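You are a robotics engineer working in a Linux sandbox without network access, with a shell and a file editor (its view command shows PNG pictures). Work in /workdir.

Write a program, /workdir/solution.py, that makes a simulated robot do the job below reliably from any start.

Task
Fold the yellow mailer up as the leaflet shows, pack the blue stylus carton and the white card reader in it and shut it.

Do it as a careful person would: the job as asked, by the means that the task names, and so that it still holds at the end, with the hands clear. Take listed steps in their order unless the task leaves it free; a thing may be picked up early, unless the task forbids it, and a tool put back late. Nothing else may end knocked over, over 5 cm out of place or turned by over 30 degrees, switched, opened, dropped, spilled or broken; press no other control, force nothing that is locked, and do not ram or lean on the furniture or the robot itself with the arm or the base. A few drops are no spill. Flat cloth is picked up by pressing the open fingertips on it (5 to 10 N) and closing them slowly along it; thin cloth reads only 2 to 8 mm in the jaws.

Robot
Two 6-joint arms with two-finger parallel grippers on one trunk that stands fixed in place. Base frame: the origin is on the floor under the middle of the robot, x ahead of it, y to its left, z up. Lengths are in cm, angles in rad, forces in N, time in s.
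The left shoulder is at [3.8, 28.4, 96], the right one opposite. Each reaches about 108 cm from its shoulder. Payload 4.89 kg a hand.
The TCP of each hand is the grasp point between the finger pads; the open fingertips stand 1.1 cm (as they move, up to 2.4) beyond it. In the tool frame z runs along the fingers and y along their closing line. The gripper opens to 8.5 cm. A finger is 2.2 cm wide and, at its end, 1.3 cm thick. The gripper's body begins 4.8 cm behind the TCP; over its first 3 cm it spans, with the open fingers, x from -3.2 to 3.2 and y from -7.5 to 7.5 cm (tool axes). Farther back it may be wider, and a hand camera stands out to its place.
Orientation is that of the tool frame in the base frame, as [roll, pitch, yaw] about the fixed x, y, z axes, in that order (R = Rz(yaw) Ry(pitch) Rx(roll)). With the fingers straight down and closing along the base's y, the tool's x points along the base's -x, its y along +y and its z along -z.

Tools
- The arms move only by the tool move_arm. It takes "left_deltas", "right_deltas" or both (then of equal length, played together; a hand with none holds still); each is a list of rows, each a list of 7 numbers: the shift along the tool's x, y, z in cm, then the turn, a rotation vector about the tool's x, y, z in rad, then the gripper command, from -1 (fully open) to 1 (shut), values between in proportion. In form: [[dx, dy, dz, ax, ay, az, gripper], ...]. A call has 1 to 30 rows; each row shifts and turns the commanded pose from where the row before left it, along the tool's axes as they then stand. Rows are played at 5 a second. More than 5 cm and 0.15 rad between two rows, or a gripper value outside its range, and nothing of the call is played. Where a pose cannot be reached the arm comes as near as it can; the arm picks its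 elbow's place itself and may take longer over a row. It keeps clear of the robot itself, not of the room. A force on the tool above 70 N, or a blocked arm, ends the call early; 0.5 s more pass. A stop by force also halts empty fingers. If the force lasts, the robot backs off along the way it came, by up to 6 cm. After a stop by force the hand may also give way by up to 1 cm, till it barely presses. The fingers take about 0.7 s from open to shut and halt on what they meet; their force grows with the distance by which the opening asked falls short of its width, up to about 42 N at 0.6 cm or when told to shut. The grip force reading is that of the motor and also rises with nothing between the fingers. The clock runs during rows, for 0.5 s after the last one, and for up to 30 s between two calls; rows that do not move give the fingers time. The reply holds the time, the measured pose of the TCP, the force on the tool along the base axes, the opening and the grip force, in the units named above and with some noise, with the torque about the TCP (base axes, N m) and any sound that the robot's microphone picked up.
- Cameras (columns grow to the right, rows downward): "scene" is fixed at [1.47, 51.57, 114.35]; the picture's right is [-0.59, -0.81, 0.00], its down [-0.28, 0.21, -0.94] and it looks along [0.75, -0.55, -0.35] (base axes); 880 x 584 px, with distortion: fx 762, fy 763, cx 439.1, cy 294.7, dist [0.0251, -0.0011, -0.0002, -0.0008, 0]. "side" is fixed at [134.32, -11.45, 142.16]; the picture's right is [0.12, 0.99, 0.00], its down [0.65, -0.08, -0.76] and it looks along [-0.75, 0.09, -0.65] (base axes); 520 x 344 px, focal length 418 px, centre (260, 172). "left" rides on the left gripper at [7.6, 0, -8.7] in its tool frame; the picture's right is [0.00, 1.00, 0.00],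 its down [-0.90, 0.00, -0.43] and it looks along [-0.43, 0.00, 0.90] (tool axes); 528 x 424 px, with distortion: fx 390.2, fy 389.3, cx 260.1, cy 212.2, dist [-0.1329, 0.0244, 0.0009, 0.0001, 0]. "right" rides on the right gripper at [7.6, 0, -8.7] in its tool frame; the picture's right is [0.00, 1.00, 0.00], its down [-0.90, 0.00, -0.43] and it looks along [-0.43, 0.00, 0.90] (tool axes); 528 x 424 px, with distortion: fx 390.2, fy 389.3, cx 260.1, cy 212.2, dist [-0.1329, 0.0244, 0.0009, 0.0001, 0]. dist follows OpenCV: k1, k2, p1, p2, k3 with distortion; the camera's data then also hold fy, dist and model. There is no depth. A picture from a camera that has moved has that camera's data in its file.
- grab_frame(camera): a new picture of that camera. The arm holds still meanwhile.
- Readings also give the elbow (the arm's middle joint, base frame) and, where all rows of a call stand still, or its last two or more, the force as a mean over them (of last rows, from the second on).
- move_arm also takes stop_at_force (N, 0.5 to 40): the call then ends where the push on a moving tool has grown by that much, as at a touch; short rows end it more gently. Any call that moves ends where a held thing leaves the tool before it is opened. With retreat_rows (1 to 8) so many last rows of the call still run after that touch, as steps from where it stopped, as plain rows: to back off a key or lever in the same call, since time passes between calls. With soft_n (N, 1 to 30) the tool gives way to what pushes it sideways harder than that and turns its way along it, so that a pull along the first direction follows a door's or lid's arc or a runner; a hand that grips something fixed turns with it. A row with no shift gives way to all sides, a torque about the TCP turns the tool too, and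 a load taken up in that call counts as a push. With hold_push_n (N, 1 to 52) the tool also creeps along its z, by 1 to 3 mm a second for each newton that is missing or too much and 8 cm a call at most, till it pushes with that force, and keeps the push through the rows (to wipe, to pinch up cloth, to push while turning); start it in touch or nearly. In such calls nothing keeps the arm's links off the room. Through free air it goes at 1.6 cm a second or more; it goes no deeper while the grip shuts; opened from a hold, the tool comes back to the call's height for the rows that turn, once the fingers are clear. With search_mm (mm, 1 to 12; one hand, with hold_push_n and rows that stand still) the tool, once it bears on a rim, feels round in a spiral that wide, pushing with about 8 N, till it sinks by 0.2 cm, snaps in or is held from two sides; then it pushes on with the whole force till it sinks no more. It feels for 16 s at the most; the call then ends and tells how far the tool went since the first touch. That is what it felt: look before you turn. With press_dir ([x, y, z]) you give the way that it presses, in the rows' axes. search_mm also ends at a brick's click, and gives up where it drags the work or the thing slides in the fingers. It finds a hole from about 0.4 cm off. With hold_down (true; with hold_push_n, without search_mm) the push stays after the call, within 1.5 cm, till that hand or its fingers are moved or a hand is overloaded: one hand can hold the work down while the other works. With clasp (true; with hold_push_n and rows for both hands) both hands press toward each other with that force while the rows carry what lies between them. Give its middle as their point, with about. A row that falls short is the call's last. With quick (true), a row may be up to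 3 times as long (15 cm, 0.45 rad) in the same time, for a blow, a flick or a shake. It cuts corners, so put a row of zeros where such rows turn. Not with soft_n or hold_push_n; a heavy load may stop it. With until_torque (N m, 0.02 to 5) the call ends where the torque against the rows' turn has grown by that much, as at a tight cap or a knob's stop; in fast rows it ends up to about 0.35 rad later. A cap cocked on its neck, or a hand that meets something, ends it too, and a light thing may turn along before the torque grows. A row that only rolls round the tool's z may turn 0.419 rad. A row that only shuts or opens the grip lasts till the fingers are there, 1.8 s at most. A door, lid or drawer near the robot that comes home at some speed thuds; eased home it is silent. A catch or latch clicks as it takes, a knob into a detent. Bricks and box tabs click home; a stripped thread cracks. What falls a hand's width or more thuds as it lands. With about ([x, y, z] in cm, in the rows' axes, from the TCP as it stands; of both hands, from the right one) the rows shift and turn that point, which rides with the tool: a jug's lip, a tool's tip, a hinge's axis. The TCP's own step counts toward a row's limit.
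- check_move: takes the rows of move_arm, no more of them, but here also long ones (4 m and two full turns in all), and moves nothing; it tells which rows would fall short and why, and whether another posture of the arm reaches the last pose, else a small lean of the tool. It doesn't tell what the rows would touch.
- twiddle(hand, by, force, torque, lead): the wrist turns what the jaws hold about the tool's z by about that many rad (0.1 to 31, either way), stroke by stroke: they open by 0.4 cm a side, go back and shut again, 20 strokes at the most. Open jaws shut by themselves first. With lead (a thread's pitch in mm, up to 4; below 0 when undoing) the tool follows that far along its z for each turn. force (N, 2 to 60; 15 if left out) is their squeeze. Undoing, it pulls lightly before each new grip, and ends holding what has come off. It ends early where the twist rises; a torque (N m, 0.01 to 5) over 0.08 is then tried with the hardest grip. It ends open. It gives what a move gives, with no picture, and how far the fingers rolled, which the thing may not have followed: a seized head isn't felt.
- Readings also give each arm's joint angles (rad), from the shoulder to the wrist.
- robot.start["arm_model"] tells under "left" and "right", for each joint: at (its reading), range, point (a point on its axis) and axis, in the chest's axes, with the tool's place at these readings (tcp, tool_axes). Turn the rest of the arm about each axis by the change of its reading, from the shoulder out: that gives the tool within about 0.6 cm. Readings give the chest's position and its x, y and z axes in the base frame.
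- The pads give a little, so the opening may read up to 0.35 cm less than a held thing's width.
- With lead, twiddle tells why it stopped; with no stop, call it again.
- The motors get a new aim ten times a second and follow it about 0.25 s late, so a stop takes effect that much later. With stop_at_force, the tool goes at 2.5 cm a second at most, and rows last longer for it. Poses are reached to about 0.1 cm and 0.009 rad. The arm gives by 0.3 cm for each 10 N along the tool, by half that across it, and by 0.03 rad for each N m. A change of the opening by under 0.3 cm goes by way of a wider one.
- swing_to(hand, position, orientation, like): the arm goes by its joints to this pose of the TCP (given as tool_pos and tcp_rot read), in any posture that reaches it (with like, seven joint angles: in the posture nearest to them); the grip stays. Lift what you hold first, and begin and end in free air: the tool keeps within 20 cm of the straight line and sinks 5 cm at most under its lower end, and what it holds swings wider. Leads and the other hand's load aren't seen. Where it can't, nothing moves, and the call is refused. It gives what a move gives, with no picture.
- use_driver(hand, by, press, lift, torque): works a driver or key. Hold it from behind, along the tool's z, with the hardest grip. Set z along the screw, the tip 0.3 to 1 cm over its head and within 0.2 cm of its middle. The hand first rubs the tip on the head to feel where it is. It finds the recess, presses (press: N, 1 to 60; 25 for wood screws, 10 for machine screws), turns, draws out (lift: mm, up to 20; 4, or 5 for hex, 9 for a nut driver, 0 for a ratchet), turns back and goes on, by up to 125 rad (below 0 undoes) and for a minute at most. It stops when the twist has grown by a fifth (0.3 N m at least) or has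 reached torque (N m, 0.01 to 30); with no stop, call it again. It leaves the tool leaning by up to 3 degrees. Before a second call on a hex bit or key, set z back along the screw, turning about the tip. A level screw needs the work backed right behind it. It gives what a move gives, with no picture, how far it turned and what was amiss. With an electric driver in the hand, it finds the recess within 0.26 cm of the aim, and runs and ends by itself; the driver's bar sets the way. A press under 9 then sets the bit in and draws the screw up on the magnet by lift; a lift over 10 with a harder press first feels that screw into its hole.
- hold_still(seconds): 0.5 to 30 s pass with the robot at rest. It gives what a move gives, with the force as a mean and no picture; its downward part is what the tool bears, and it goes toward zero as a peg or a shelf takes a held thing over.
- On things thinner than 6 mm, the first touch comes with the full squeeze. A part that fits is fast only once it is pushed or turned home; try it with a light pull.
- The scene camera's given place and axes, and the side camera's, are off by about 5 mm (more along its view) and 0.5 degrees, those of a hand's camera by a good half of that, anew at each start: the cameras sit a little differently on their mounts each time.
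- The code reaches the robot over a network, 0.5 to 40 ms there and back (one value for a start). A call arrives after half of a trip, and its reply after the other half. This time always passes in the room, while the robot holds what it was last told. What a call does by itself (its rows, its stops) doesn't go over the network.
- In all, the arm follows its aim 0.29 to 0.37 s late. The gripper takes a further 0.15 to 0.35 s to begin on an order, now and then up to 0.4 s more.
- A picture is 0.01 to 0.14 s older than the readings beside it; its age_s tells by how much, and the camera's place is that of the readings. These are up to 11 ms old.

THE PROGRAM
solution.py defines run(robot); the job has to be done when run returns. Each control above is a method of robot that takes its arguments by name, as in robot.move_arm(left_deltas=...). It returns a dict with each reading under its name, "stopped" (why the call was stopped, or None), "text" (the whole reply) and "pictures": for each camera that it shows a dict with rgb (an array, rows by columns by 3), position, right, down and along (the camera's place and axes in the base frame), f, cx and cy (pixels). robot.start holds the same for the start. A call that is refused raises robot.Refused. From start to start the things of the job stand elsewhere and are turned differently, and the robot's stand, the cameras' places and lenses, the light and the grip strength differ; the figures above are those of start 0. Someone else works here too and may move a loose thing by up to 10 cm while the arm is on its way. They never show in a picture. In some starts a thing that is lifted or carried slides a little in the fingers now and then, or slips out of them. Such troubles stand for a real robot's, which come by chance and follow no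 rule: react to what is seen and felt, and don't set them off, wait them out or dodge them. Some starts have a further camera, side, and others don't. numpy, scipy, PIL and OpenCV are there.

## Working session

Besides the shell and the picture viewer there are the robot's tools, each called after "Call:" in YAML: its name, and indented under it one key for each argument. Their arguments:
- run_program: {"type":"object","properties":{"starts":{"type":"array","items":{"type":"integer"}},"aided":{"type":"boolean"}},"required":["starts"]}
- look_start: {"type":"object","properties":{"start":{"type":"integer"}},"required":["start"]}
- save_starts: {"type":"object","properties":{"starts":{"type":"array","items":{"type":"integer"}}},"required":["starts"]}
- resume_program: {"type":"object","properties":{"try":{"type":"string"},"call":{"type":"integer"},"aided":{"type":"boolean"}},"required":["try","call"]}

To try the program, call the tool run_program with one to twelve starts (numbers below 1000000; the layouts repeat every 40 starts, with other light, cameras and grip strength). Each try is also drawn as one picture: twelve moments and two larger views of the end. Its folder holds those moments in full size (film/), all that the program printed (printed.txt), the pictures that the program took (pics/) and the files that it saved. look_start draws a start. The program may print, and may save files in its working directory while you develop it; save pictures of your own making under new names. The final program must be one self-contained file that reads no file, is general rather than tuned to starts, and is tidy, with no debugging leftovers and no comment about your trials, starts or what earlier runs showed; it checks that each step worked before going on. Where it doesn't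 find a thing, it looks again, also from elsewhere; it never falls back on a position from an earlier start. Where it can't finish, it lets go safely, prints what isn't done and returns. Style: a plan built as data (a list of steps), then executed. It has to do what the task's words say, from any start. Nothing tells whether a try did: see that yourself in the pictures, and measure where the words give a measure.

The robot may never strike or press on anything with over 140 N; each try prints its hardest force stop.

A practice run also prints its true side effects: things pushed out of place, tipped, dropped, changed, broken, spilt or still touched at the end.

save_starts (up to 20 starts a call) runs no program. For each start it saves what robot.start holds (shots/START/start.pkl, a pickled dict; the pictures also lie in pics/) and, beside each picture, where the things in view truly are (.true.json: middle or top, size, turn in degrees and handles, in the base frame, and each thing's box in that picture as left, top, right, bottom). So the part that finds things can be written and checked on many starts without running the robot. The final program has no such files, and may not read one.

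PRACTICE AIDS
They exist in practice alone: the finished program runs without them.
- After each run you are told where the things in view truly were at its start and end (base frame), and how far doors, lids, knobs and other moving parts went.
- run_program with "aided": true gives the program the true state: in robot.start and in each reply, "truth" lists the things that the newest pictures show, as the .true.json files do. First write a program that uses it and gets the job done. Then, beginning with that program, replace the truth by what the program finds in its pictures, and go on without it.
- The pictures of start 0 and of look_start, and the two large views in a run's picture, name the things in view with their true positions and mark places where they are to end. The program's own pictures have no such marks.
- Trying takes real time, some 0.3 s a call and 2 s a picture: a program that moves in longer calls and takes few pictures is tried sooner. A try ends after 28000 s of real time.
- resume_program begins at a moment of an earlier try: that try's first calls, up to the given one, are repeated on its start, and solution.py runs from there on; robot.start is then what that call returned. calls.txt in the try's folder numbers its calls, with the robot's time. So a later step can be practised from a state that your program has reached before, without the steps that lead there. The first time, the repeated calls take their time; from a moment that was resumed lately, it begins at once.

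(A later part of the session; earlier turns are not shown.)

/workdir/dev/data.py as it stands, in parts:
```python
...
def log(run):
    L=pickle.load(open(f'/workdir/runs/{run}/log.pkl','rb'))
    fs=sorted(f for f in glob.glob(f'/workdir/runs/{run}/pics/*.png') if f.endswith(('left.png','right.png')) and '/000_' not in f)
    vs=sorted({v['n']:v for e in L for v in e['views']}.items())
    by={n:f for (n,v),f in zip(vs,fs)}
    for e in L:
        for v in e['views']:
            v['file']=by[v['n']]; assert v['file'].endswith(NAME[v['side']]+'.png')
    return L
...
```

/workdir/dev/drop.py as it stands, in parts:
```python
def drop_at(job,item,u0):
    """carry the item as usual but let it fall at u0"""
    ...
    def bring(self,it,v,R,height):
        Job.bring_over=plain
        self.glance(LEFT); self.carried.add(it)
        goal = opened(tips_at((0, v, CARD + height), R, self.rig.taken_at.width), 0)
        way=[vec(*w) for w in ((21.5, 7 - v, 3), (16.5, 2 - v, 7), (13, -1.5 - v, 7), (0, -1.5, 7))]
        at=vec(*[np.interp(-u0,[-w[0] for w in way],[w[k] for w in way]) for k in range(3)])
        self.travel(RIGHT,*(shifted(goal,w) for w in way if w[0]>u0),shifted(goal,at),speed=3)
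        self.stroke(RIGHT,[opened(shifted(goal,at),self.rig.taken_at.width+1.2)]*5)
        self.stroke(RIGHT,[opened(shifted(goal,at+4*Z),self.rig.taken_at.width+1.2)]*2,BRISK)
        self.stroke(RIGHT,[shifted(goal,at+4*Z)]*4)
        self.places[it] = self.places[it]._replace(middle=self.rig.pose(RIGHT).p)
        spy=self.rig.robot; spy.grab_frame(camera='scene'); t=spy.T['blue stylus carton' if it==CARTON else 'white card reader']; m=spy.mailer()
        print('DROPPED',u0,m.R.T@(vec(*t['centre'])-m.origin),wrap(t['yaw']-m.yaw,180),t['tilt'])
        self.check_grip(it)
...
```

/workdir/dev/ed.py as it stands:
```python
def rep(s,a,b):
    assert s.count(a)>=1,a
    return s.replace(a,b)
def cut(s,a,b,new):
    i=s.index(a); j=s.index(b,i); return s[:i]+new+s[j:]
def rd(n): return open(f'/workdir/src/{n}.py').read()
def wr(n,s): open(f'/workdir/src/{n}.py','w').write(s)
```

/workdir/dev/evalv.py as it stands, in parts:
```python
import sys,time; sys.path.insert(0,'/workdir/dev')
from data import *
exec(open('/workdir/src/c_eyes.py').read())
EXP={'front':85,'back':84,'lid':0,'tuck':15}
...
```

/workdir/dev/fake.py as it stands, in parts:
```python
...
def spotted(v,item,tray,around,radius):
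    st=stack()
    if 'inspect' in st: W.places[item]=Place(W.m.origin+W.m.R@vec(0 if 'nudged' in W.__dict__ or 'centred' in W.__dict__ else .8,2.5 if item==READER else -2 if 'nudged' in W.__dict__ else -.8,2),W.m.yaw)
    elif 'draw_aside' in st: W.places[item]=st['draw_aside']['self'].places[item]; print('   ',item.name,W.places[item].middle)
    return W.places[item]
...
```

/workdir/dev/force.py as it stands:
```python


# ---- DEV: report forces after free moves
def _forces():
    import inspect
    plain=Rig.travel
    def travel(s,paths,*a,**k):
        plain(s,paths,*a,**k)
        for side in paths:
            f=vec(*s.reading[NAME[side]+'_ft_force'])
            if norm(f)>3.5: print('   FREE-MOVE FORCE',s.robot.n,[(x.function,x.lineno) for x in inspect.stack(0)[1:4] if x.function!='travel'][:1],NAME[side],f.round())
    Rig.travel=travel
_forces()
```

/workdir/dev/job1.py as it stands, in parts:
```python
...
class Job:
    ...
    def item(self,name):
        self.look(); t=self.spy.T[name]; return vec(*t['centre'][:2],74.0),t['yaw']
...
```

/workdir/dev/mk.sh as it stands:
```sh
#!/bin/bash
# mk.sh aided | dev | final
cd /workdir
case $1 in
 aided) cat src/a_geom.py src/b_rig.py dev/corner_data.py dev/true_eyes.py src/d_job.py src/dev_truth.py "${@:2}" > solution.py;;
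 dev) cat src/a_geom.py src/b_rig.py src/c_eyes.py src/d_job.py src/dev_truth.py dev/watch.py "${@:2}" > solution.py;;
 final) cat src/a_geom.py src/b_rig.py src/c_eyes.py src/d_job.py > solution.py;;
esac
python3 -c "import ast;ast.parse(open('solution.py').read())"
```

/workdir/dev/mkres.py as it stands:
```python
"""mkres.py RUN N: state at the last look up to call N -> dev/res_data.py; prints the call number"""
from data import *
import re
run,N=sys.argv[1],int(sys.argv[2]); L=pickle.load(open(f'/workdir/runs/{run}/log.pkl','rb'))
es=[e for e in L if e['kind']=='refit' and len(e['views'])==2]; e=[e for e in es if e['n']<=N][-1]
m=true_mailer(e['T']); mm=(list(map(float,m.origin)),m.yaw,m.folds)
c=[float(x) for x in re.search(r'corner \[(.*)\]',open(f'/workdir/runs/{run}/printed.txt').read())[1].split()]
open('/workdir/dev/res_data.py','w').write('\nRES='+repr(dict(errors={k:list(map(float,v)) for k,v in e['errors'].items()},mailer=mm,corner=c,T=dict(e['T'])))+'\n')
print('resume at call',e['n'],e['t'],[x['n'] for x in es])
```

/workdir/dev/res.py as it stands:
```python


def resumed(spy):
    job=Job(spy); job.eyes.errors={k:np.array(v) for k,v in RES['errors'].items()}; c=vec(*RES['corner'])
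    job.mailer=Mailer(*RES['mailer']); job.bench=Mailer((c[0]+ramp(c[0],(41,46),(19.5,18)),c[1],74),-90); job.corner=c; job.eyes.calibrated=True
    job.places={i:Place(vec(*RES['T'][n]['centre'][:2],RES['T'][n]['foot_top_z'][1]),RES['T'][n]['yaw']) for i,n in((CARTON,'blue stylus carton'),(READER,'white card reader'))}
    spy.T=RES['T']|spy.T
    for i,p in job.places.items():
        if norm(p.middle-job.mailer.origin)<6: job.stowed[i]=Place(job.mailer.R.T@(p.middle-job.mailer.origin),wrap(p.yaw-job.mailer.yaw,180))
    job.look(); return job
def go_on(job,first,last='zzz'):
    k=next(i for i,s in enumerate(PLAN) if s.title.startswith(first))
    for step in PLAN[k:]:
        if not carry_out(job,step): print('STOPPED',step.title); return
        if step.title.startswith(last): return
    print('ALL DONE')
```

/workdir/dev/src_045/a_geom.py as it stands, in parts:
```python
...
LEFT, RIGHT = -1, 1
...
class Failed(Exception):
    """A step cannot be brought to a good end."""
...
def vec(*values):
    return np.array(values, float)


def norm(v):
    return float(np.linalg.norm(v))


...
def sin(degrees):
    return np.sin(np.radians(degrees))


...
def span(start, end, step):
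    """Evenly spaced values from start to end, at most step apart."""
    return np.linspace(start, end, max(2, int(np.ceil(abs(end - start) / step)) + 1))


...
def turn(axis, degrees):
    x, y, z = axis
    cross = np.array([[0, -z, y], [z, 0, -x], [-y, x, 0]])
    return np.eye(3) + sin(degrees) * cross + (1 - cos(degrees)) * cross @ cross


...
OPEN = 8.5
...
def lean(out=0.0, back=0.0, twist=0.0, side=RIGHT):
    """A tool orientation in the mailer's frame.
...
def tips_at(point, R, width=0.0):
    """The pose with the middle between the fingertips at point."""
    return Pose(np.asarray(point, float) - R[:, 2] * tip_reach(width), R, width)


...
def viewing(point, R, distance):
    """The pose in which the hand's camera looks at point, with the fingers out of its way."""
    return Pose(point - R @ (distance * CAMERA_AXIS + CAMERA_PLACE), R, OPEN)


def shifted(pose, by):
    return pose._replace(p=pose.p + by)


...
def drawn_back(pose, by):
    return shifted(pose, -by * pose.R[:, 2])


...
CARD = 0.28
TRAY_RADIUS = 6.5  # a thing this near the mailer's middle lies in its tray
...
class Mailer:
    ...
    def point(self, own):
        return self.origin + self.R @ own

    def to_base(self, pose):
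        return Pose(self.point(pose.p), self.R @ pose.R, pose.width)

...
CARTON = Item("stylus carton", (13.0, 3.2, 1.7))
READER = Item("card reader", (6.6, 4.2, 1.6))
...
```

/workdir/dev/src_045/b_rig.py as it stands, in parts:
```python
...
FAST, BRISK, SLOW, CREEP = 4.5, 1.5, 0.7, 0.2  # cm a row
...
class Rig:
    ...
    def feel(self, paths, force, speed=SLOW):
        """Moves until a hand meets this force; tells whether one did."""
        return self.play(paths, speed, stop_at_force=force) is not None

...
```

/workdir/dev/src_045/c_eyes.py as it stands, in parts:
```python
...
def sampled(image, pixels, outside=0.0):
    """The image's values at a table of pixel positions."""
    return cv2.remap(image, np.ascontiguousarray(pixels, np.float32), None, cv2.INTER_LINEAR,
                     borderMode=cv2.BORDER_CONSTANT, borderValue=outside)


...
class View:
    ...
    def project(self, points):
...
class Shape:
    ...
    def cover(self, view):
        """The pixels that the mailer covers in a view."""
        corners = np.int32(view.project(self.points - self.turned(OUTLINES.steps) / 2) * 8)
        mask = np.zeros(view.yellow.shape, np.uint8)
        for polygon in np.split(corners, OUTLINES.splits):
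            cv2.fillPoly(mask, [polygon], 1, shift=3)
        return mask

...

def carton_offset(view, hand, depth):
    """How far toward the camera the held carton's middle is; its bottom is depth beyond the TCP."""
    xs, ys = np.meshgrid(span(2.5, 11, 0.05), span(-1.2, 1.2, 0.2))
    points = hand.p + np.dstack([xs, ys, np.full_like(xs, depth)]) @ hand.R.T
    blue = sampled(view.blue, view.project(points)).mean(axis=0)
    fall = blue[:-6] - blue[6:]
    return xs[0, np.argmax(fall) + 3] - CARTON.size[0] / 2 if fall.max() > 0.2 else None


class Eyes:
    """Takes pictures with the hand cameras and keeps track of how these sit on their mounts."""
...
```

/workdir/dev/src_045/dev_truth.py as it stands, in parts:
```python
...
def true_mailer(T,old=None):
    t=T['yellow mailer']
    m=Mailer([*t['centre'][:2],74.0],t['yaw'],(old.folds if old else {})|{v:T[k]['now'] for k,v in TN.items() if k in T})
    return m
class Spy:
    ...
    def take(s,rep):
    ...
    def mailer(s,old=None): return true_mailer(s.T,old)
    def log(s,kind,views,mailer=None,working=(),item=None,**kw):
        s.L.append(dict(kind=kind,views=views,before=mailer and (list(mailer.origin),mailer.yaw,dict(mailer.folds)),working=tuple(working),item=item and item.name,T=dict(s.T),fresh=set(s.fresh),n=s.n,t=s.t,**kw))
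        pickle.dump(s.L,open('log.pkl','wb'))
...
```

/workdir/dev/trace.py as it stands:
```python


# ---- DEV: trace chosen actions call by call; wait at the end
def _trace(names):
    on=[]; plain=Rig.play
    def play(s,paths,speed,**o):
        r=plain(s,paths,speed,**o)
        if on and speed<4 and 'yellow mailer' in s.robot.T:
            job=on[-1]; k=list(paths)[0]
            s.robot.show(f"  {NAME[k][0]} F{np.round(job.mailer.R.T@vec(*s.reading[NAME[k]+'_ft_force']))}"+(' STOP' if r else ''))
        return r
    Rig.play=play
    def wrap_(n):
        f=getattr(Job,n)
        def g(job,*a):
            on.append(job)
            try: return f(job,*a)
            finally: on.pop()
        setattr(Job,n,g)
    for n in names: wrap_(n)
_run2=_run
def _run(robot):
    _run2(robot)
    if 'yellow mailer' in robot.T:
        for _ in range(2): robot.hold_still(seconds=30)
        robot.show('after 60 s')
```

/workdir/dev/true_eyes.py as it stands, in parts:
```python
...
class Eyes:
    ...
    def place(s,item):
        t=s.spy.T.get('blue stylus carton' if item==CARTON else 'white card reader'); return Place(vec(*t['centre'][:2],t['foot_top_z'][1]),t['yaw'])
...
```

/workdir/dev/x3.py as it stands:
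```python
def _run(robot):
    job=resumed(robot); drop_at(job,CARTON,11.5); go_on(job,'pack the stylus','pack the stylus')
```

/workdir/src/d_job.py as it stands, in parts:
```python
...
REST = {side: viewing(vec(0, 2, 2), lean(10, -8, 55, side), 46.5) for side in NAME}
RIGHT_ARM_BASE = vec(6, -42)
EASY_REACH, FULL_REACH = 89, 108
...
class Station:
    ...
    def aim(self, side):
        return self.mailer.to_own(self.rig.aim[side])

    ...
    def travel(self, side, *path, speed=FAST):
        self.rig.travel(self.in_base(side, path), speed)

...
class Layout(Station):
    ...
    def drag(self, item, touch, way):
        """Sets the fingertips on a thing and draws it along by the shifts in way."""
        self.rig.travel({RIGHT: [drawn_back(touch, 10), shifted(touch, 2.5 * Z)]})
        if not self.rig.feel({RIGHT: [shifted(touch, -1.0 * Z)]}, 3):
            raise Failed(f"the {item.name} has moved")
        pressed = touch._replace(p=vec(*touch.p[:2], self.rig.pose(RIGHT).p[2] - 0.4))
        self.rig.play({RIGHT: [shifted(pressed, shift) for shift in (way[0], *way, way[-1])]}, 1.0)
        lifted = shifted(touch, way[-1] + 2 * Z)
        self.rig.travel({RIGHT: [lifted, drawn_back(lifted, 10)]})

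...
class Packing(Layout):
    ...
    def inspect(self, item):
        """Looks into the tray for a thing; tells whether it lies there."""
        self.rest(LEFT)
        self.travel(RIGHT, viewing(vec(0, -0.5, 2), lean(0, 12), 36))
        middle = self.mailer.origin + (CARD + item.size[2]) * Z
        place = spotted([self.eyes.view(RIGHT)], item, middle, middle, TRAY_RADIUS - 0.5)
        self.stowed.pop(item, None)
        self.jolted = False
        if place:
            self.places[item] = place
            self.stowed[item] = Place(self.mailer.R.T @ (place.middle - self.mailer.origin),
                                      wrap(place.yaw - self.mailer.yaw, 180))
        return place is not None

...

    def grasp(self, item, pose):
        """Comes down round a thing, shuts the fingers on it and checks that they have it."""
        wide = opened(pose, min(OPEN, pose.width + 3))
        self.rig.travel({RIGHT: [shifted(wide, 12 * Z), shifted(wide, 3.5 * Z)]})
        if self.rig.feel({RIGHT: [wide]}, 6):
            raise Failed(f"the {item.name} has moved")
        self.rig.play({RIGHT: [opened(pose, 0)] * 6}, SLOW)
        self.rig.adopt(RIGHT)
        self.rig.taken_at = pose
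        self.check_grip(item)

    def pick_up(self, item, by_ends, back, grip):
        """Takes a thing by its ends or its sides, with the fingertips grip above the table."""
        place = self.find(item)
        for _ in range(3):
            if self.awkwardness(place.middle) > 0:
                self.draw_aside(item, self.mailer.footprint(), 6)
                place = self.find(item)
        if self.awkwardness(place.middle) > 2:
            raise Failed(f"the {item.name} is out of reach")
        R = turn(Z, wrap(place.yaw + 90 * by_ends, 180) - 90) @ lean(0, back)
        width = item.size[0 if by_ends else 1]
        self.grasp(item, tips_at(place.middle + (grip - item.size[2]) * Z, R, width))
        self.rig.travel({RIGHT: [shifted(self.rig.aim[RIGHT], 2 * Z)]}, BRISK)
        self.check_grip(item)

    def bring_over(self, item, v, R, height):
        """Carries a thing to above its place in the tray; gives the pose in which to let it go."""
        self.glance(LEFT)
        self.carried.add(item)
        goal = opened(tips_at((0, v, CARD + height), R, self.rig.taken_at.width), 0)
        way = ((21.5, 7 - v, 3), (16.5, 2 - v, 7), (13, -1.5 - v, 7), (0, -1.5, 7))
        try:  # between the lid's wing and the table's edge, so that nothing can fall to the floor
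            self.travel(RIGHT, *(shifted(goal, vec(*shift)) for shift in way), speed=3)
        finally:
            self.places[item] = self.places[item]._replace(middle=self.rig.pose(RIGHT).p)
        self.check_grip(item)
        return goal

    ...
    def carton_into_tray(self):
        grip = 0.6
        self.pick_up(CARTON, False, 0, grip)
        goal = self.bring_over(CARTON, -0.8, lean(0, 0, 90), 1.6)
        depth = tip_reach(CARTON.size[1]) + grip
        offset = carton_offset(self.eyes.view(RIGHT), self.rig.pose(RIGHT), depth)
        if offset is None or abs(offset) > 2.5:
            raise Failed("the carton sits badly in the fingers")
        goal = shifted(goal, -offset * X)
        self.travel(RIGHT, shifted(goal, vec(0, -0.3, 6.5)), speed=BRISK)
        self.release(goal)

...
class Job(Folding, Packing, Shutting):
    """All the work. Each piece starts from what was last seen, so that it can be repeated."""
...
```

```bash
cd /workdir && cat > /tmp/e.py <<'E'
import sys; sys.path.insert(0,'/workdir/dev')
from ed import *
s=rd('c_eyes')
s=rep(s,"def carton_offset(view, hand, depth):",'''def propped_carton(views, mailer):
    """The carton's middle and axes in the mailer's frame if it leans on the right wall, or None."""
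    corners = np.array(list(itertools.product((-0.5, 0.5), repeat=3))) * CARTON.size
    blues = [np.cumsum(view.blue > 0.12, axis=1, dtype=np.float32) for view in views]

    def leaning(tilt, v, yaw):
        R, outside = turn(Z, yaw) @ turn(Y, tilt), np.sign(tilt)
        slope = (5.85 + 0.15 * outside) / abs(sin(tilt)) - CARTON.size[0] / 2 if tilt else 0
        return vec(8.5 + 0.45 * outside, v, 6) + R @ vec(outside * slope, 0, CARTON.size[2] / 2), R

    def share(values):
        """How much of the carton's outline in the views would be blue."""
        middle, R = leaning(*values)
        blue = area = 0
        for view, running in zip(views, blues):
            pixels = view.project(mailer.origin + (middle + corners @ R.T) @ mailer.R.T)
            mask = cv2.fillConvexPoly(np.zeros_like(running), cv2.convexHull(np.int32(pixels)), 1)
            blue, area = blue + np.vdot(mask, running), area + cv2.contourArea(cv2.convexHull(np.int32(pixels)))
        return blue / area

    best = max(itertools.product((0, *span(28, 60, 4), *span(-60, -28, 4)), span(-4, 4, 1),
                                 span(-24, 24, 12)), key=share)
    for steps in ((2, 0.5, 6), (1, 0.25, 3), (0.5, 0.12, 1.5)):
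        best = max(best + np.array(list(itertools.product((-1, 0, 1), repeat=3))) * steps, key=share)
    return leaning(*best) if share(best) > 0.65 else None


def carton_offset(view, hand, depth):''')
s=cut(s,"    blues = [np.cumsum","\n\n    def leaning","    blues = [np.uint8(view.blue > 0.12) for view in views]")
s=cut(s,"        blue = area = 0","    best = max(itertools.product((0,",'''        points = mailer.origin + (middle + corners @ R.T) @ mailer.R.T
        masks = [cv2.fillConvexPoly(0 * blue, cv2.convexHull(np.int32(view.project(points))), 1)
                 for view, blue in zip(views, blues)]
        return np.mean([cv2.mean(blue, mask)[0] for blue, mask in zip(blues, masks)])

''')
s=cut(s,"    best = max(itertools.product((0,","    return leaning(*best)",'''    tilts = (*span(-60, -28, 4), 0, *span(28, 60, 4))
    best = max(itertools.product(tilts, span(-4, 4, 1), span(-24, 24, 12)), key=share)
    for scale in (1, 0.5, 0.25):
        nudges = scale * vec(*itertools.product((-2 * bool(best[0]), 0, 2 * bool(best[0])),
                                                (-0.5, 0, 0.5), (-6, 0, 6)))
        best = max(best + nudges, key=share)
''')
s=cut(s,"    tilts = (*span(-60","    return leaning(*best)",'''    best = max(itertools.product(span(-60, 60, 4), span(-4, 4, 1), span(-24, 24, 12)), key=share)
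    for scale in (1, 0.5, 0.25):
        nudges = scale * vec(*itertools.product((-2, 0, 2), (-0.5, 0, 0.5), (-6, 0, 6)))
        best = max(best + nudges, key=share)
''')
s=cut(s,"        R, outside = turn(Z, yaw) @ turn(Y, tilt)","    def share(values):",'''        """Its foot is outside the tray if tilt is above zero; nearly level, it is balanced."""
        R, way = turn(Z, yaw) @ turn(Y, tilt), np.sign(tilt) * (abs(tilt) > 26)
        to_foot = (5.85 + 0.15 * way) / sin(max(26, abs(tilt)))
        from_rim = vec(way * (to_foot - CARTON.size[0] / 2), 0, CARTON.size[2] / 2)
        return vec(8.5 + 0.45 * way, v, 6) + R @ from_rim, R

''')
s=rep(s,"    corners = np.array(list(itertools.product((-0.5, 0.5), repeat=3))) * CARTON.size","    corners = vec(*itertools.product((-0.5, 0.5), repeat=3)) * CARTON.size")
wr('c_eyes',s)

s=rd('d_job')
s=rep(s,"RIGHT_ARM_BASE = vec","OVER_TRAY = viewing(vec(0, -0.5, 2), lean(0, 12), 36)\nRIGHT_ARM_BASE = vec")
s=rep(s,"self.travel(RIGHT, viewing(vec(0, -0.5, 2), lean(0, 12), 36))","self.travel(RIGHT, OVER_TRAY)")
s=rep(s,'''    def grasp(self, item, pose):''','''    def grasp(self, item, pose, room):''')
s=rep(s,"min(OPEN, pose.width + 3))","min(OPEN, pose.width + room))")
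s=rep(s,"self.grasp(item, tips_at(place.middle + (grip - item.size[2]) * Z, R, width))","self.grasp(item, tips_at(place.middle + (grip - item.size[2]) * Z, R, width), 3)")
s=rep(s,'''    def bring_over(self, item, v, R, height):''','''    def take_from_wall(self, grip):
        """Takes the carton again if it has slipped onto the right wall; tells whether it had."""
        views = []
        for pose in (OVER_TRAY, REST[RIGHT]):
            self.travel(RIGHT, pose)
            views.append(self.eyes.view(RIGHT))
        if not (found := propped_carton(views, self.mailer)):
            return False
        middle, R = found
        _, width, height = CARTON.size
        pose = tips_at(middle + (grip - height / 2) * R[:, 2], R @ lean(0, 0, 90), width)
        self.grasp(CARTON, self.mailer.to_base(pose), 2.2)
        self.rig.travel({RIGHT: [shifted(self.rig.aim[RIGHT], 4 * Z)]}, BRISK)
        return True

    def bring_over(self, item, v, R, height):''')
s=rep(s,'''        way = ((21.5, 7 - v, 3), (16.5, 2 - v, 7), (13, -1.5 - v, 7), (0, -1.5, 7))
''','''        way = [(21.5, 7 - v, 3), (16.5, 2 - v, 7), (13, -1.5 - v, 7), (0, -0.7, 7)]
        way = [shift for shift in way if shift[0] < norm(self.aim(RIGHT).p[:2]) + 2]
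''')
s=rep(s,'''        self.pick_up(CARTON, False, 0, grip)
''','''        if not (CARTON in self.carried and self.take_from_wall(grip)):
            self.pick_up(CARTON, False, 0, grip)
''')
wr('d_job',s)
s=open('/workdir/dev/drop.py').read().replace("(0, -1.5, 7)","(0, -.7, 7)"); open('/workdir/dev/drop.py','w').write(s)
E
python3 /tmp/e.py; awk 'length>100' src/[abcd]_*.py; sed -n '/^def propped/,/^def carton_off/p' src/c_eyes.py; sed -n '30,36p' dev/evalv.py
cat > /tmp/p.py <<'E'
import sys; sys.path[:0]=['/workdir/dev']
import evalv; from evalv import *
exec(open('/workdir/src/c_eyes.py').read().replace("    return leaning(*best) if","    print('  share',round(share(best),2),best)\n    return leaning(*best) if"))
def go(run,ns):
    L=log(run); e0=[e for e in L if e['kind']=='refit'][-1]; eyes=Eyes(None); eyes.errors=e0['errors']
    V={v['n']:(v,e['T']) for e in L for v in e['views']}; print(run,[(n,v[0]['side']) for n,v in V.items()][:12])
    vs=views({'views':[V[n][0] for n in ns]},eyes); T=V[ns[0]][1]; m=true_mailer(T); t0=time.time(); r=propped_carton(vs,m)
    print('  ',r and r[0],'true',m.R.T@(vec(*T['blue stylus carton']['centre'])-m.origin),T['blue stylus carton']['tilt'],round(time.time()-t0,1),'s')
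go('049_start54',(28,26)); go('050_start54',(25,)); go('047_start54',(252,255))
E
OMP_NUM_THREADS=1 python3 /tmp/p.py
```

```text
def propped_carton(views, mailer):
    """The carton's middle and axes in the mailer's frame if it leans on the right wall, or None."""
    corners = vec(*itertools.product((-0.5, 0.5), repeat=3)) * CARTON.size
    blues = [np.uint8(view.blue > 0.12) for view in views]

    def leaning(tilt, v, yaw):
        """Its foot is outside the tray if tilt is above zero; nearly level, it is balanced."""
        R, way = turn(Z, yaw) @ turn(Y, tilt), np.sign(tilt) * (abs(tilt) > 26)
        to_foot = (5.85 + 0.15 * way) / sin(max(26, abs(tilt)))
        from_rim = vec(way * (to_foot - CARTON.size[0] / 2), 0, CARTON.size[2] / 2)
        return vec(8.5 + 0.45 * way, v, 6) + R @ from_rim, R

    def share(values):
        """How much of the carton's outline in the views would be blue."""
        middle, R = leaning(*values)
        points = mailer.origin + (middle + corners @ R.T) @ mailer.R.T
        masks = [cv2.fillConvexPoly(0 * blue, cv2.convexHull(np.int32(view.project(points))), 1)
                 for view, blue in zip(views, blues)]
        return np.mean([cv2.mean(blue, mask)[0] for blue, mask in zip(blues, masks)])

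    best = max(itertools.product(span(-60, 60, 4), span(-4, 4, 1), span(-24, 24, 12)), key=share)
    for scale in (1, 0.5, 0.25):
        nudges = scale * vec(*itertools.product((-2, 0, 2), (-0.5, 0, 0.5), (-6, 0, 6)))
        best = max(best + nudges, key=share)
    return leaning(*best) if share(best) > 0.65 else None


def carton_offset(view, hand, depth):
    for v in e['views']:
        p=load(v['file']); w=View(p,v['side'],hands(v)).remounted(eyes.errors[v['side']]); w.bgr=p['rgb'][:,:,::-1]; out.append(w)
    return out
def diff(m,t,lim=2.5):
    d=t.R.T@(m.origin-t.origin)
    return f"d({d[0]:.2f},{d[1]:.2f},{wrap(m.yaw-t.yaw):.1f}) "+' '.join(f"{nm(n)}{m.folds[n]:.0f}/{t.folds[n]:.0f}" for n in CREASES if abs(m.folds[n]-t.folds[n])>lim*(3 if n[0] in('top','inner') and t.folds[n]>60 else 1))
if __name__=='__main__':Traceback (most recent call last):
  File "/tmp/p.py", line 9, in <module>
    go('049_start54',(28,26)); go('050_start54',(25,)); go('047_start54',(252,255))
    ~~^^^^^^^^^^^^^^^^^^^^^^^
  File "/tmp/p.py", line 5, in go
    L=log(run); e0=[e for e in L if e['kind']=='refit'][-1]; eyes=Eyes(None); eyes.errors=e0['errors']
  File "/workdir/dev/data.py", line 20, in log
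    v['file']=by[v['n']]; assert v['file'].endswith(NAME[v['side']]+'.png')
                                 ~~~~~~~~~~~~~~~~~~^^^^^^^^^^^^^^^^^^^^^^^^
AssertionError
```

```bash
cd /workdir && sed -i 's/by={n:f for (n,v),f in zip(vs,fs)}/by={n:f for (n,v),f in zip(vs[::-1],fs[::-1])}/' dev/data.py && OMP_NUM_THREADS=1 python3 /tmp/p.py 2>&1 | tail -12; sed -i 's/CARTON,11.5)/CARTON,4)/' dev/x3.py; dev/mk.sh dev dev/res_data.py dev/res.py dev/trace.py dev/force.py dev/drop.py dev/x3.py
```

```text
049_start54 [(2, -1), (3, 1), (5, 1), (12, 1), (17, -1), (25, -1), (26, 1), (28, 1), (30, 1), (32, 1), (34, 1), (36, 1)]
  share 0.69 [-55.5   -1.38 -34.5 ]
   [ 7.28 -0.84  6.14] true [ 5.91 -1.81  5.2 ] 41 1.7 s
050_start54 [(1, -1), (2, 1), (4, 1), (11, 1), (16, -1), (24, -1), (25, 1)]
  share 0.75 [37.  -1.5  0. ]
   [12.23 -1.5   4.59] true [12.24 -1.44  4.6 ] 37 0.9 s
047_start54 [(2, -1), (3, 1), (5, 1), (7, -1), (8, 1), (14, -1), (15, 1), (21, -1), (22, 1), (23, -1), (24, 1), (25, -1)]
  share 0.21 [-26.5   -4.62 -12.  ]
   None true [ 0.14 -3.11  1.1 ] 0 1.4 s
```

```bash
cd /workdir && cat > /tmp/e.py <<'E'
import sys; sys.path.insert(0,'/workdir/dev')
from ed import *
s=rd('c_eyes')
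s=rep(s,"    blues = [np.uint8(view.blue > 0.12) for view in views]",'''    blues = [cv2.morphologyEx(np.uint8(view.blue > 0.12), cv2.MORPH_CLOSE, np.ones((13, 13)))
             for view in views]''')
s=cut(s,"    def share(values):","\n\ndef carton_offset",'''    def covered(values):
        """The blue pixels and all pixels that the carton would cover."""
        middle, R = leaning(*values)
        points, counts = mailer.origin + (middle + corners @ R.T) @ mailer.R.T, np.zeros(2)
        for view, blue in zip(views, blues):
            mask = cv2.fillConvexPoly(0 * blue, cv2.convexHull(np.int32(view.project(points))), 1)
            counts += np.count_nonzero(mask & blue), np.count_nonzero(mask)
        return counts

    def merit(values):
        return covered(values) @ (2, -1)

    best = max(itertools.product(span(-60, 60, 3), span(-4, 4, 0.8), span(-24, 24, 12)), key=merit)
    for scale in (1, 1, 0.5, 0.25):
        nudges = scale * vec(*itertools.product((-2, 0, 2), (-0.5, 0, 0.5), (-6, 0, 6)))
        best = max(best + nudges, key=merit)
    return leaning(*best) if np.divide(*covered(best)) > 0.72 else None
''')
wr('c_eyes',s)
E
python3 /tmp/e.py; awk 'length>100' src/[abcd]_*.py; sed -i 's/share(best)/np.divide(*covered(best))/' /tmp/p.py; sed -i "s/print(run,\[.*/print(run)/" /tmp/p.py; OMP_NUM_THREADS=1 python3 /tmp/p.py 2>&1 | tail -12
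cat > dev/x3.py <<'E'
def _run(robot):
    job=resumed(robot); take=Job.take_from_wall; us=[11.5,4,14,8.3]
    drop_at(job,CARTON,us.pop(0))
    def take2(s,grip):
        r=take(s,grip); print('taken from wall',r)
        if us:
            if r and us[0]>s.aim(RIGHT).p[0]+1: s.travel(RIGHT,tips_at((13,-1.5,10),lean(0,0,90)),speed=BRISK)
            drop_at(job,CARTON,us.pop(0))
        return r
    Job.take_from_wall=take2; globals()['TRIES']=7
    go_on(job,'pack the stylus','pack the stylus')
E
sed -i 's/for w in way if w\[0\]>u0)/for w in way if u0<w[0]<norm(self.aim(RIGHT).p[:2])+2)/' dev/drop.py
dev/mk.sh dev dev/res_data.py dev/res.py dev/trace.py dev/force.py dev/drop.py dev/x3.py
```

```text
049_start54
  share 0.79 [-42.    -1.72  -4.5 ]
   [ 5.99 -1.56  5.28] true [ 5.91 -1.81  5.2 ] 41 1.5 s
050_start54
  share 0.88 [38.   -1.47  1.5 ]
   [12.03 -1.39  4.67] true [12.24 -1.44  4.6 ] 37 1.2 s
047_start54
  share 0.0 [61.    5.38 40.5 ]
   None true [ 0.14 -3.11  1.1 ] 0 1.8 s
```

```bash
cd /workdir && sed -i 's/np.ones((13, 13))/np.ones((17, 17))/' src/c_eyes.py && OMP_NUM_THREADS=1 python3 /tmp/p.py 2>&1 | grep -A1 share; dev/mk.sh dev dev/res_data.py dev/res.py dev/trace.py dev/force.py dev/drop.py dev/x3.py
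```

```text
  share 0.79 [-42.    -1.72  -4.5 ]
   [ 5.99 -1.56  5.28] true [ 5.91 -1.81  5.2 ] 41 1.9 s
--
  share 0.88 [38.   -1.47  1.5 ]
   [12.03 -1.39  4.67] true [12.24 -1.44  4.6 ] 37 1.1 s
--
  share 0.0 [61.    5.38 40.5 ]
   None true [ 0.14 -3.11  1.1 ] 0 1.8 s
```

Call:
resume_program:
  try: "047_start54"
  call: 224
  aided: true

```text
start 54: the program ran to its end; ended at 794 s after 116 calls; force stops 1, the hardest at 89 N; side effects: none; picture: runs/051_start54/film.png
truly, at the start (base frame, cm): yellow mailer middle [72.5, -3.7, 74.1], turned -47.0 degrees; blue stylus carton middle [102.8, -3.6, 74.8], turned -25.0 degrees; yellow mailer inside top [72.8, -3.5, 74.3], turned -47.0 degrees; white card reader middle [94.9, -10.9, 74.8], turned 53.0 degrees; yellow mailer right front ear middle [73.9, -17.0, 74.1], turned to -0.0 degrees (shut 90.0, open 0.0); yellow mailer left inner wall middle [60.2, 9.6, 74.1], turned to -0.0 degrees (shut 90.0, open 0.0); yellow mailer right inner wall middle [84.8, -17.1, 74.1], turned to -0.0 degrees (shut 90.0, open 0.0); yellow mailer left wall top middle [62.3, 7.3, 74.1], turned to -0.0 degrees (shut 90.0, open 0.0); magnifying glass middle [70.0, -60.1, 82.9], turned -131.0 degrees; yellow mailer right wall top middle [82.6, -14.8, 74.1], turned to -0.0 degrees (shut 90.0, open 0.0); yellow mailer left back ear middle [71.0, 9.5, 74.1], turned to 0.0 degrees (shut 90.0, open 0.0); yellow mailer right outer wall middle [80.4, -12.4, 74.1], turned to -0.0 degrees (shut 90.0, open 0.0); yellow mailer left outer wall middle [64.5, 4.9, 74.1], turned to -0.0 degrees (shut 90.0, open 0.0); yellow mailer left lid wing middle [77.6, 14.3, 74.1], turned to 0.0 degrees (shut 90.0, open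 0.0); yellow mailer front wall middle [66.6, -9.2, 74.1], turned to 0.0 degrees (shut 90.0, open 0.0); paperback middle [93.1, -63.3, 90.9], turned -135.0 degrees
truly, at the end (base frame, cm): yellow mailer middle [63.4, 10.4, 74.1], turned -87.0 degrees; blue stylus carton middle [61.9, 10.3, 75.1], turned 94.0 degrees; yellow mailer inside top [63.8, 10.5, 74.3], turned -87.0 degrees; white card reader middle [94.9, -10.9, 74.8], turned 53.0 degrees; yellow mailer tuck flap middle [69.4, 10.8, 92.3], turned to 16.7 degrees (shut 90.0, open 0.0); yellow mailer left lid wing middle [68.9, 20.6, 84.9], turned to 0.2 degrees (shut 90.0, open 0.0); yellow mailer right lid wing middle [70.1, 1.0, 84.9], turned to 0.1 degrees (shut 90.0, open 0.0); yellow mailer right wall top middle [63.9, 1.9, 79.9], turned to 92.1 degrees (shut 90.0, open 0.0); yellow mailer left wall top middle [62.9, 18.9, 79.9], turned to 91.4 degrees (shut 90.0, open 0.0); yellow mailer right front ear middle [60.8, 1.7, 77.1], turned to 89.4 degrees (shut 90.0, open 0.0); yellow mailer lid middle [69.5, 10.8, 84.9], turned to 0.8 degrees (shut 90.0, open 0.0); yellow mailer left front ear middle [59.7, 18.7, 77.1], turned to 89.4 degrees (shut 90.0, open 0.0); yellow mailer right outer wall middle [64.0, 1.6, 77.1], turned to 89.5 degrees (shut 90.0, open 0.0); yellow mailer right inner wall middle [63.9, 2.3, 77.1], turned to 87.2 degrees (shut 90.0, open 0.0); yellow mailer left outer wall middle [62.9, 19.3, 77.1], turned to 89.5 degrees (shut 90.0, open 0.0); yellow mailer left inner wall middle [62.9, 18.6, 77.1], turned to 87.9 degrees (shut 90.0, open 0.0)
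truly, parts that move: yellow mailer right front ear turns from 90 (shut) to 0 (open) degrees: -0 at the start, -0 to 89.4 on the way, 89.4 at the end; yellow mailer left inner wall turns from 90 (shut) to 0 (open) degrees: -0 at the start, -0 to 91.4 on the way, 87.9 at the end; yellow mailer right inner wall turns from 90 (shut) to 0 (open) degrees: -0 at the start, -0 to 89.2 on the way, 87.2 at the end; yellow mailer left wall top turns from 90 (shut) to 0 (open) degrees: -0 at the start, -0 to 92.6 on the way, 91.4 at the end; yellow mailer right wall top turns from 90 (shut) to 0 (open) degrees: -0 at the start, -0 to 94 on the way, 92.1 at the end; yellow mailer left back ear turns from 90 (shut) to 0 (open) degrees: 0 at the start, 0 to 89.4 on the way, 89.4 at the end; yellow mailer right outer wall turns from 90 (shut) to 0 (open) degrees: -0 at the start, -0 to 89.5 on the way, 89.5 at the end; yellow mailer left outer wall turns from 90 (shut) to 0 (open) degrees: -0 at the start, -0 to 89.7 on the way, 89.5 at the end
#2 t584  front=84 back=84 tuck=17 feL=89 beL=89 outerL=89 topL=88 innerL=91 feR=89 beR=89 outerR=89 topR=90 innerR=89 @ 63.0 11.3 74.1 -87.0 0
    stylus [102.8  -3.6  75.7] -25.0
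    stylus [ 83.6 -17.5  75.7] -25.0
DROPPED 11.5 [12.34 -1.45  4.5 ] 0.0 36
pack the stylus carton: the stylus carton is not in the fingers
    stylus [62.2 -1.1 83.1] 93.0 tilt 36
   not seen stylus carton 27 6.0
taken from wall True
DROPPED 4 [ 3.82 -1.6   4.4 ] -1.0 31
pack the stylus carton: the stylus carton is not in the fingers
    stylus [61.7  7.4 82.5] 92.0 tilt 31
   item err stylus carton 47 [ 1.06 -0.81 -6.52]
   item err stylus carton 49 [ 1.11 -0.8  -6.52]
   ! 55 stops so far: 1, the hardest at 89 N
   ! 55 stopped in row 3 (right hand): the force on the tool passed its limit at 89 N (the readings are from after the stop); the commanded pose is now the measured one
pack the stylus carton: stopped in row 3 (right hand): the force on the tool passed its limit at 89 N (the readings are from after the stop); the commanded pose is now the measured one
#60 t695  topL=91 innerL=88 topR=92 innerR=87 @ 63.4 10.4 74.1 -86.0 0
    stylus [62.9  8.4 81.5] 93.0 tilt 26 own [ 1.96 -0.64  7.5 ]
   item err stylus carton 62 [ 0.97 -0.54 -5.52]
   item err stylus carton 64 [ 0.96 -0.48 -5.52]
    stylus [63.6  9.1 76. ] 96.0 own [1.31 0.11 2.  ]
    stylus [61.9  9.1 76. ] 93.0 own [ 1.19 -1.59  2.  ]
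    stylus [62.1 10.3 76. ] 93.0 own [ 0.03 -1.3   2.  ]
```

```bash
cd /workdir && cat > /tmp/e.py <<'E'
import sys; sys.path.insert(0,'/workdir/dev')
from ed import *
s=rd('c_eyes')
s=rep(s,"def propped_carton(views, mailer):",'''def carton_hides_rim(view, mailer):
    """Whether, seen from over the tray, the carton reaches up to the top of the right wall."""
    line = np.array([[mailer.point(vec(7.6, v, 6)) for v in span(-4.5, 4.5, 0.1)]])
    return np.count_nonzero(sampled(view.blue, view.project(line)) > 0.12) > 12


def propped_carton(views, mailer):''')
wr('c_eyes',s)
s=rd('d_job')
s=rep(s,'''        middle = self.mailer.origin + (CARD + item.size[2]) * Z
        place = spotted([self.eyes.view(RIGHT)], item, middle, middle, TRAY_RADIUS - 0.5)
''','''        view, middle = self.eyes.view(RIGHT), self.mailer.origin + (CARD + item.size[2]) * Z
        place = spotted([view], item, middle, middle, TRAY_RADIUS - 0.5)
        if item == CARTON and carton_hides_rim(view, self.mailer):
            place = None
''')
s=rep(s,'''        self.rig.travel({RIGHT: [drawn_back(touch, 10), shifted(touch, 2.5 * Z)]})
        if not self.rig.feel({RIGHT: [shifted(touch, -1.0 * Z)]}, 3):
            raise Failed(f"the {item.name} has moved")
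        pressed = touch._replace(p=vec(*touch.p[:2], self.rig.pose(RIGHT).p[2] - 0.4))
''','''        self.rig.travel({RIGHT: [drawn_back(touch, 11), shifted(touch, 5 * Z)]})
        met = self.rig.feel({RIGHT: [shifted(touch, -1.0 * Z)]}, 3)
        above = self.rig.pose(RIGHT).p[2] - touch.p[2]
        if not met or above > 2:
            raise Failed(f"the {item.name} is not where it was seen")
        pressed = shifted(touch, (above - 0.4) * Z)
''')
wr('d_job',s)
for f in('fake','fake2'):
    s=open(f'/workdir/dev/{f}.py').read()
    s=s.replace("def carton_offset(","def carton_hides_rim(*a): return False\ndef carton_offset("); open(f'/workdir/dev/{f}.py','w').write(s)
E
python3 /tmp/e.py; awk 'length>100' src/[abcd]_*.py
cat > /tmp/p.py <<'E'
import sys; sys.path[:0]=['/workdir/dev']
import evalv; from evalv import *
for run in('051_start54','043_start48','046_start52','048_start54'):
    L=log(run); e0=[e for e in L if e['kind']=='refit'][-1]; eyes=Eyes(None); eyes.errors=e0['errors']; o=[]
    for e in L:
        if e['kind']=='find' and e['radius']==6 and e['item']=='stylus carton':
            v=views(e,eyes)[0]; m=true_mailer(e['T']); t=e['T']['blue stylus carton']
            o.append(f"u{(m.R.T@(vec(*t['centre'])-m.origin))[0]:.1f}/t{t['tilt']}:{int(carton_hides_rim(v,m))}")
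    print(run,*o)
E
OMP_NUM_THREADS=1 python3 /tmp/p.py
cat > dev/x3.py <<'E'
def _run(robot):
    job=resumed(robot); take=Job.take_from_wall; us=[3,8.3,14.2]
    drop_at(job,CARTON,us.pop(0))
    def take2(s,grip):
        r=take(s,grip); print('taken from wall',r)
        if us:
            if r and us[0]>s.aim(RIGHT).p[0]+1: s.travel(RIGHT,tips_at((13,-1.5,10),lean(0,0,90)),speed=BRISK)
            drop_at(job,CARTON,us.pop(0))
        return r
    Job.take_from_wall=take2; globals()['TRIES']=5
    go_on(job,'pack the stylus','pack the stylus')
    drop_at(job,READER,10); globals()['TRIES']=2
    go_on(job,'pack the card','pack the card')
E
dev/mk.sh dev dev/res_data.py dev/res.py dev/trace.py dev/force.py dev/drop.py dev/x3.py
```

```text
051_start54 u12.3/t36:1 u3.8/t31:1 u3.8/t31:1 u2.0/t26:1 u2.0/t26:1 u1.3/t0:0 u1.2/t0:0 u1.2/t0:0 u1.2/t0:0 u0.0/t0:0 u0.0/t0:0
043_start48 u-0.7/t0:0 u-0.0/t0:0 u0.0/t0:0
046_start52 u0.2/t0:0 u0.2/t0:0
048_start54 u-0.6/t0:0 u0.2/t0:0
```

Call:
resume_program:
  try: "047_start54"
  call: 224
  aided: true

```text
start 54: the program ran to its end; ended at 840 s after 134 calls; force stops 0; side effects: card reader on the floor; card reader was dropped, not set down; picture: runs/052_start54/film.png
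truly, at the start (base frame, cm): yellow mailer middle [72.5, -3.7, 74.1], turned -47.0 degrees; blue stylus carton middle [102.8, -3.6, 74.8], turned -25.0 degrees; yellow mailer inside top [72.8, -3.5, 74.3], turned -47.0 degrees; white card reader middle [94.9, -10.9, 74.8], turned 53.0 degrees; yellow mailer right front ear middle [73.9, -17.0, 74.1], turned to -0.0 degrees (shut 90.0, open 0.0); yellow mailer left inner wall middle [60.2, 9.6, 74.1], turned to -0.0 degrees (shut 90.0, open 0.0); yellow mailer right inner wall middle [84.8, -17.1, 74.1], turned to -0.0 degrees (shut 90.0, open 0.0); yellow mailer left wall top middle [62.3, 7.3, 74.1], turned to -0.0 degrees (shut 90.0, open 0.0); magnifying glass middle [70.0, -60.1, 82.9], turned -131.0 degrees; yellow mailer right wall top middle [82.6, -14.8, 74.1], turned to -0.0 degrees (shut 90.0, open 0.0); yellow mailer left back ear middle [71.0, 9.5, 74.1], turned to 0.0 degrees (shut 90.0, open 0.0); yellow mailer right outer wall middle [80.4, -12.4, 74.1], turned to -0.0 degrees (shut 90.0, open 0.0); yellow mailer left outer wall middle [64.5, 4.9, 74.1], turned to -0.0 degrees (shut 90.0, open 0.0); yellow mailer left lid wing middle [77.6, 14.3, 74.1], turned to 0.0 degrees (shut 90.0, open 0.0); yellow mailer front wall middle [66.6, -9.2, 74.1], turned to 0.0 degrees (shut 90.0, open 0.0); paperback middle [93.1, -63.3, 90.9], turned -135.0 degrees
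truly, at the end (base frame, cm): yellow mailer middle [63.1, 11.3, 74.1], turned -87.0 degrees; blue stylus carton middle [61.4, 11.3, 75.1], turned 90.0 degrees; yellow mailer inside top [63.5, 11.4, 74.3], turned -87.0 degrees; white card reader middle [43.9, -25.5, 0.8], turned 109.0 degrees; yellow mailer tuck flap middle [69.2, 11.7, 92.3], turned to 16.7 degrees (shut 90.0, open 0.0); yellow mailer left lid wing middle [68.7, 21.5, 84.9], turned to 0.2 degrees (shut 90.0, open 0.0); yellow mailer right lid wing middle [69.8, 1.9, 84.9], turned to 0.1 degrees (shut 90.0, open 0.0); yellow mailer right wall top middle [63.6, 2.8, 80.0], turned to 89.6 degrees (shut 90.0, open 0.0); yellow mailer left wall top middle [62.6, 19.9, 80.0], turned to 87.9 degrees (shut 90.0, open 0.0); yellow mailer right front ear middle [60.4, 2.7, 77.1], turned to 89.4 degrees (shut 90.0, open 0.0); yellow mailer lid middle [69.3, 11.7, 84.9], turned to 0.9 degrees (shut 90.0, open 0.0); yellow mailer left front ear middle [59.4, 19.7, 77.1], turned to 89.4 degrees (shut 90.0, open 0.0); yellow mailer right outer wall middle [63.6, 2.5, 77.1], turned to 89.4 degrees (shut 90.0, open 0.0); yellow mailer right inner wall middle [63.6, 3.2, 77.1], turned to 89.6 degrees (shut 90.0, open 0.0); yellow mailer left outer wall middle [62.6, 20.2, 77.1], turned to 89.4 degrees (shut 90.0, open 0.0); yellow mailer left inner wall middle [62.7, 19.5, 77.2], turned to 91.4 degrees (shut 90.0, open 0.0)
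truly, parts that move: yellow mailer right front ear turns from 90 (shut) to 0 (open) degrees: -0 at the start, -0 to 89.4 on the way, 89.4 at the end; yellow mailer left inner wall turns from 90 (shut) to 0 (open) degrees: -0 at the start, -0 to 91.4 on the way, 91.4 at the end; yellow mailer right inner wall turns from 90 (shut) to 0 (open) degrees: -0 at the start, -0 to 89.6 on the way, 89.6 at the end; yellow mailer left wall top turns from 90 (shut) to 0 (open) degrees: -0 at the start, -0 to 87.9 on the way, 87.9 at the end; yellow mailer right wall top turns from 90 (shut) to 0 (open) degrees: -0 at the start, -0 to 90.1 on the way, 89.6 at the end; yellow mailer left back ear turns from 90 (shut) to 0 (open) degrees: 0 at the start, 0 to 89.4 on the way, 89.4 at the end; yellow mailer right outer wall turns from 90 (shut) to 0 (open) degrees: -0 at the start, -0 to 89.5 on the way, 89.4 at the end; yellow mailer left outer wall turns from 90 (shut) to 0 (open) degrees: -0 at the start, -0 to 89.4 on the way, 89.4 at the end
#2 t584  front=84 back=84 tuck=17 feL=89 beL=89 outerL=89 topL=88 innerL=91 feR=89 beR=89 outerR=89 topR=90 innerR=89 @ 63.0 11.3 74.1 -87.0 0
    stylus [102.8  -3.6  75.7] -25.0
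    stylus [ 83.2 -17.6  75.7] -26.0
DROPPED 3 [ 2.94 -1.26  4.2 ] 0.0 29
pack the stylus carton: the stylus carton is not in the fingers
    stylus [61.9  8.3 82. ] 93.0 tilt 29
   item err stylus carton 27 [ 1.01 -0.73 -6.02]
taken from wall True
DROPPED 8.3 [11.03 -1.58  5.2 ] 0.0 45
pack the stylus carton: the stylus carton is not in the fingers
    stylus [62.1  0.2 84.4] 93.0 tilt 45
   not seen stylus carton 48 6.0
taken from wall True
DROPPED 14.2 [14.8  -0.38  3.8 ] 1.0 28
pack the stylus carton: the stylus carton is not in the fingers
    stylus [63.5 -3.5 81.6] 94.0 tilt 28
   not seen stylus carton 69 6.0
taken from wall True
    offset -0.15 true [-0.13 -0.01  2.29] 0
    stylus [62.3 11.3 76. ] 93.0 own [-0.04 -0.8   2.  ]
    stylus [61.4 11.3 76. ] 90.0 own [-0.09 -1.7   2.  ]
    card r [ 94.9 -10.9  75.6] 53.0
    card r [ 88.8 -14.8  75.6] 53.0
   ! 110 heard: thud
DROPPED 10 [ 35.74 -21.1  -73.2 ] 16.0 180
pack the card reader: the card reader is not in the fingers
    card r [ 43.9 -25.5   1.6] 109.0 tilt 180
   item err card reader 117 [13.15 30.5  86.17]
   not seen card reader 119 6.0
   not seen card reader 121 12
   not seen card reader 123 28
   not seen card reader 125 28
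   not seen card reader 127 28
   not seen card reader 129 28
   not seen card reader 131 28
pack the card reader: the card reader is not to be seen
   item err card reader 134 [13.86 43.12 86.17]
STOPPED pack the card reader
```

```bash
cd /workdir && sed -i 's/(13, -1.5 - v, 7)/(13, -0.7, 7)/' src/d_job.py dev/drop.py && (cd dev && python3 mkres.py 047_start54 255) && cat > dev/x3.py <<'E'
def _run(robot):
    job=resumed(robot); pick=Job.pick_up; us=[10,12,6.5]
    def pick2(s,*a):
        pick(s,*a)
        if us: drop_at(job,READER,us.pop(0))
    Job.pick_up=pick2
    go_on(job,'pack the card','pack the card')
E
dev/mk.sh dev dev/res_data.py dev/res.py dev/trace.py dev/force.py dev/drop.py dev/x3.py
```

```text
resume at call 255 655.3 [8, 15, 22, 24, 46, 72, 116, 136, 156, 193, 224, 255, 278, 293, 304, 315, 326]
```

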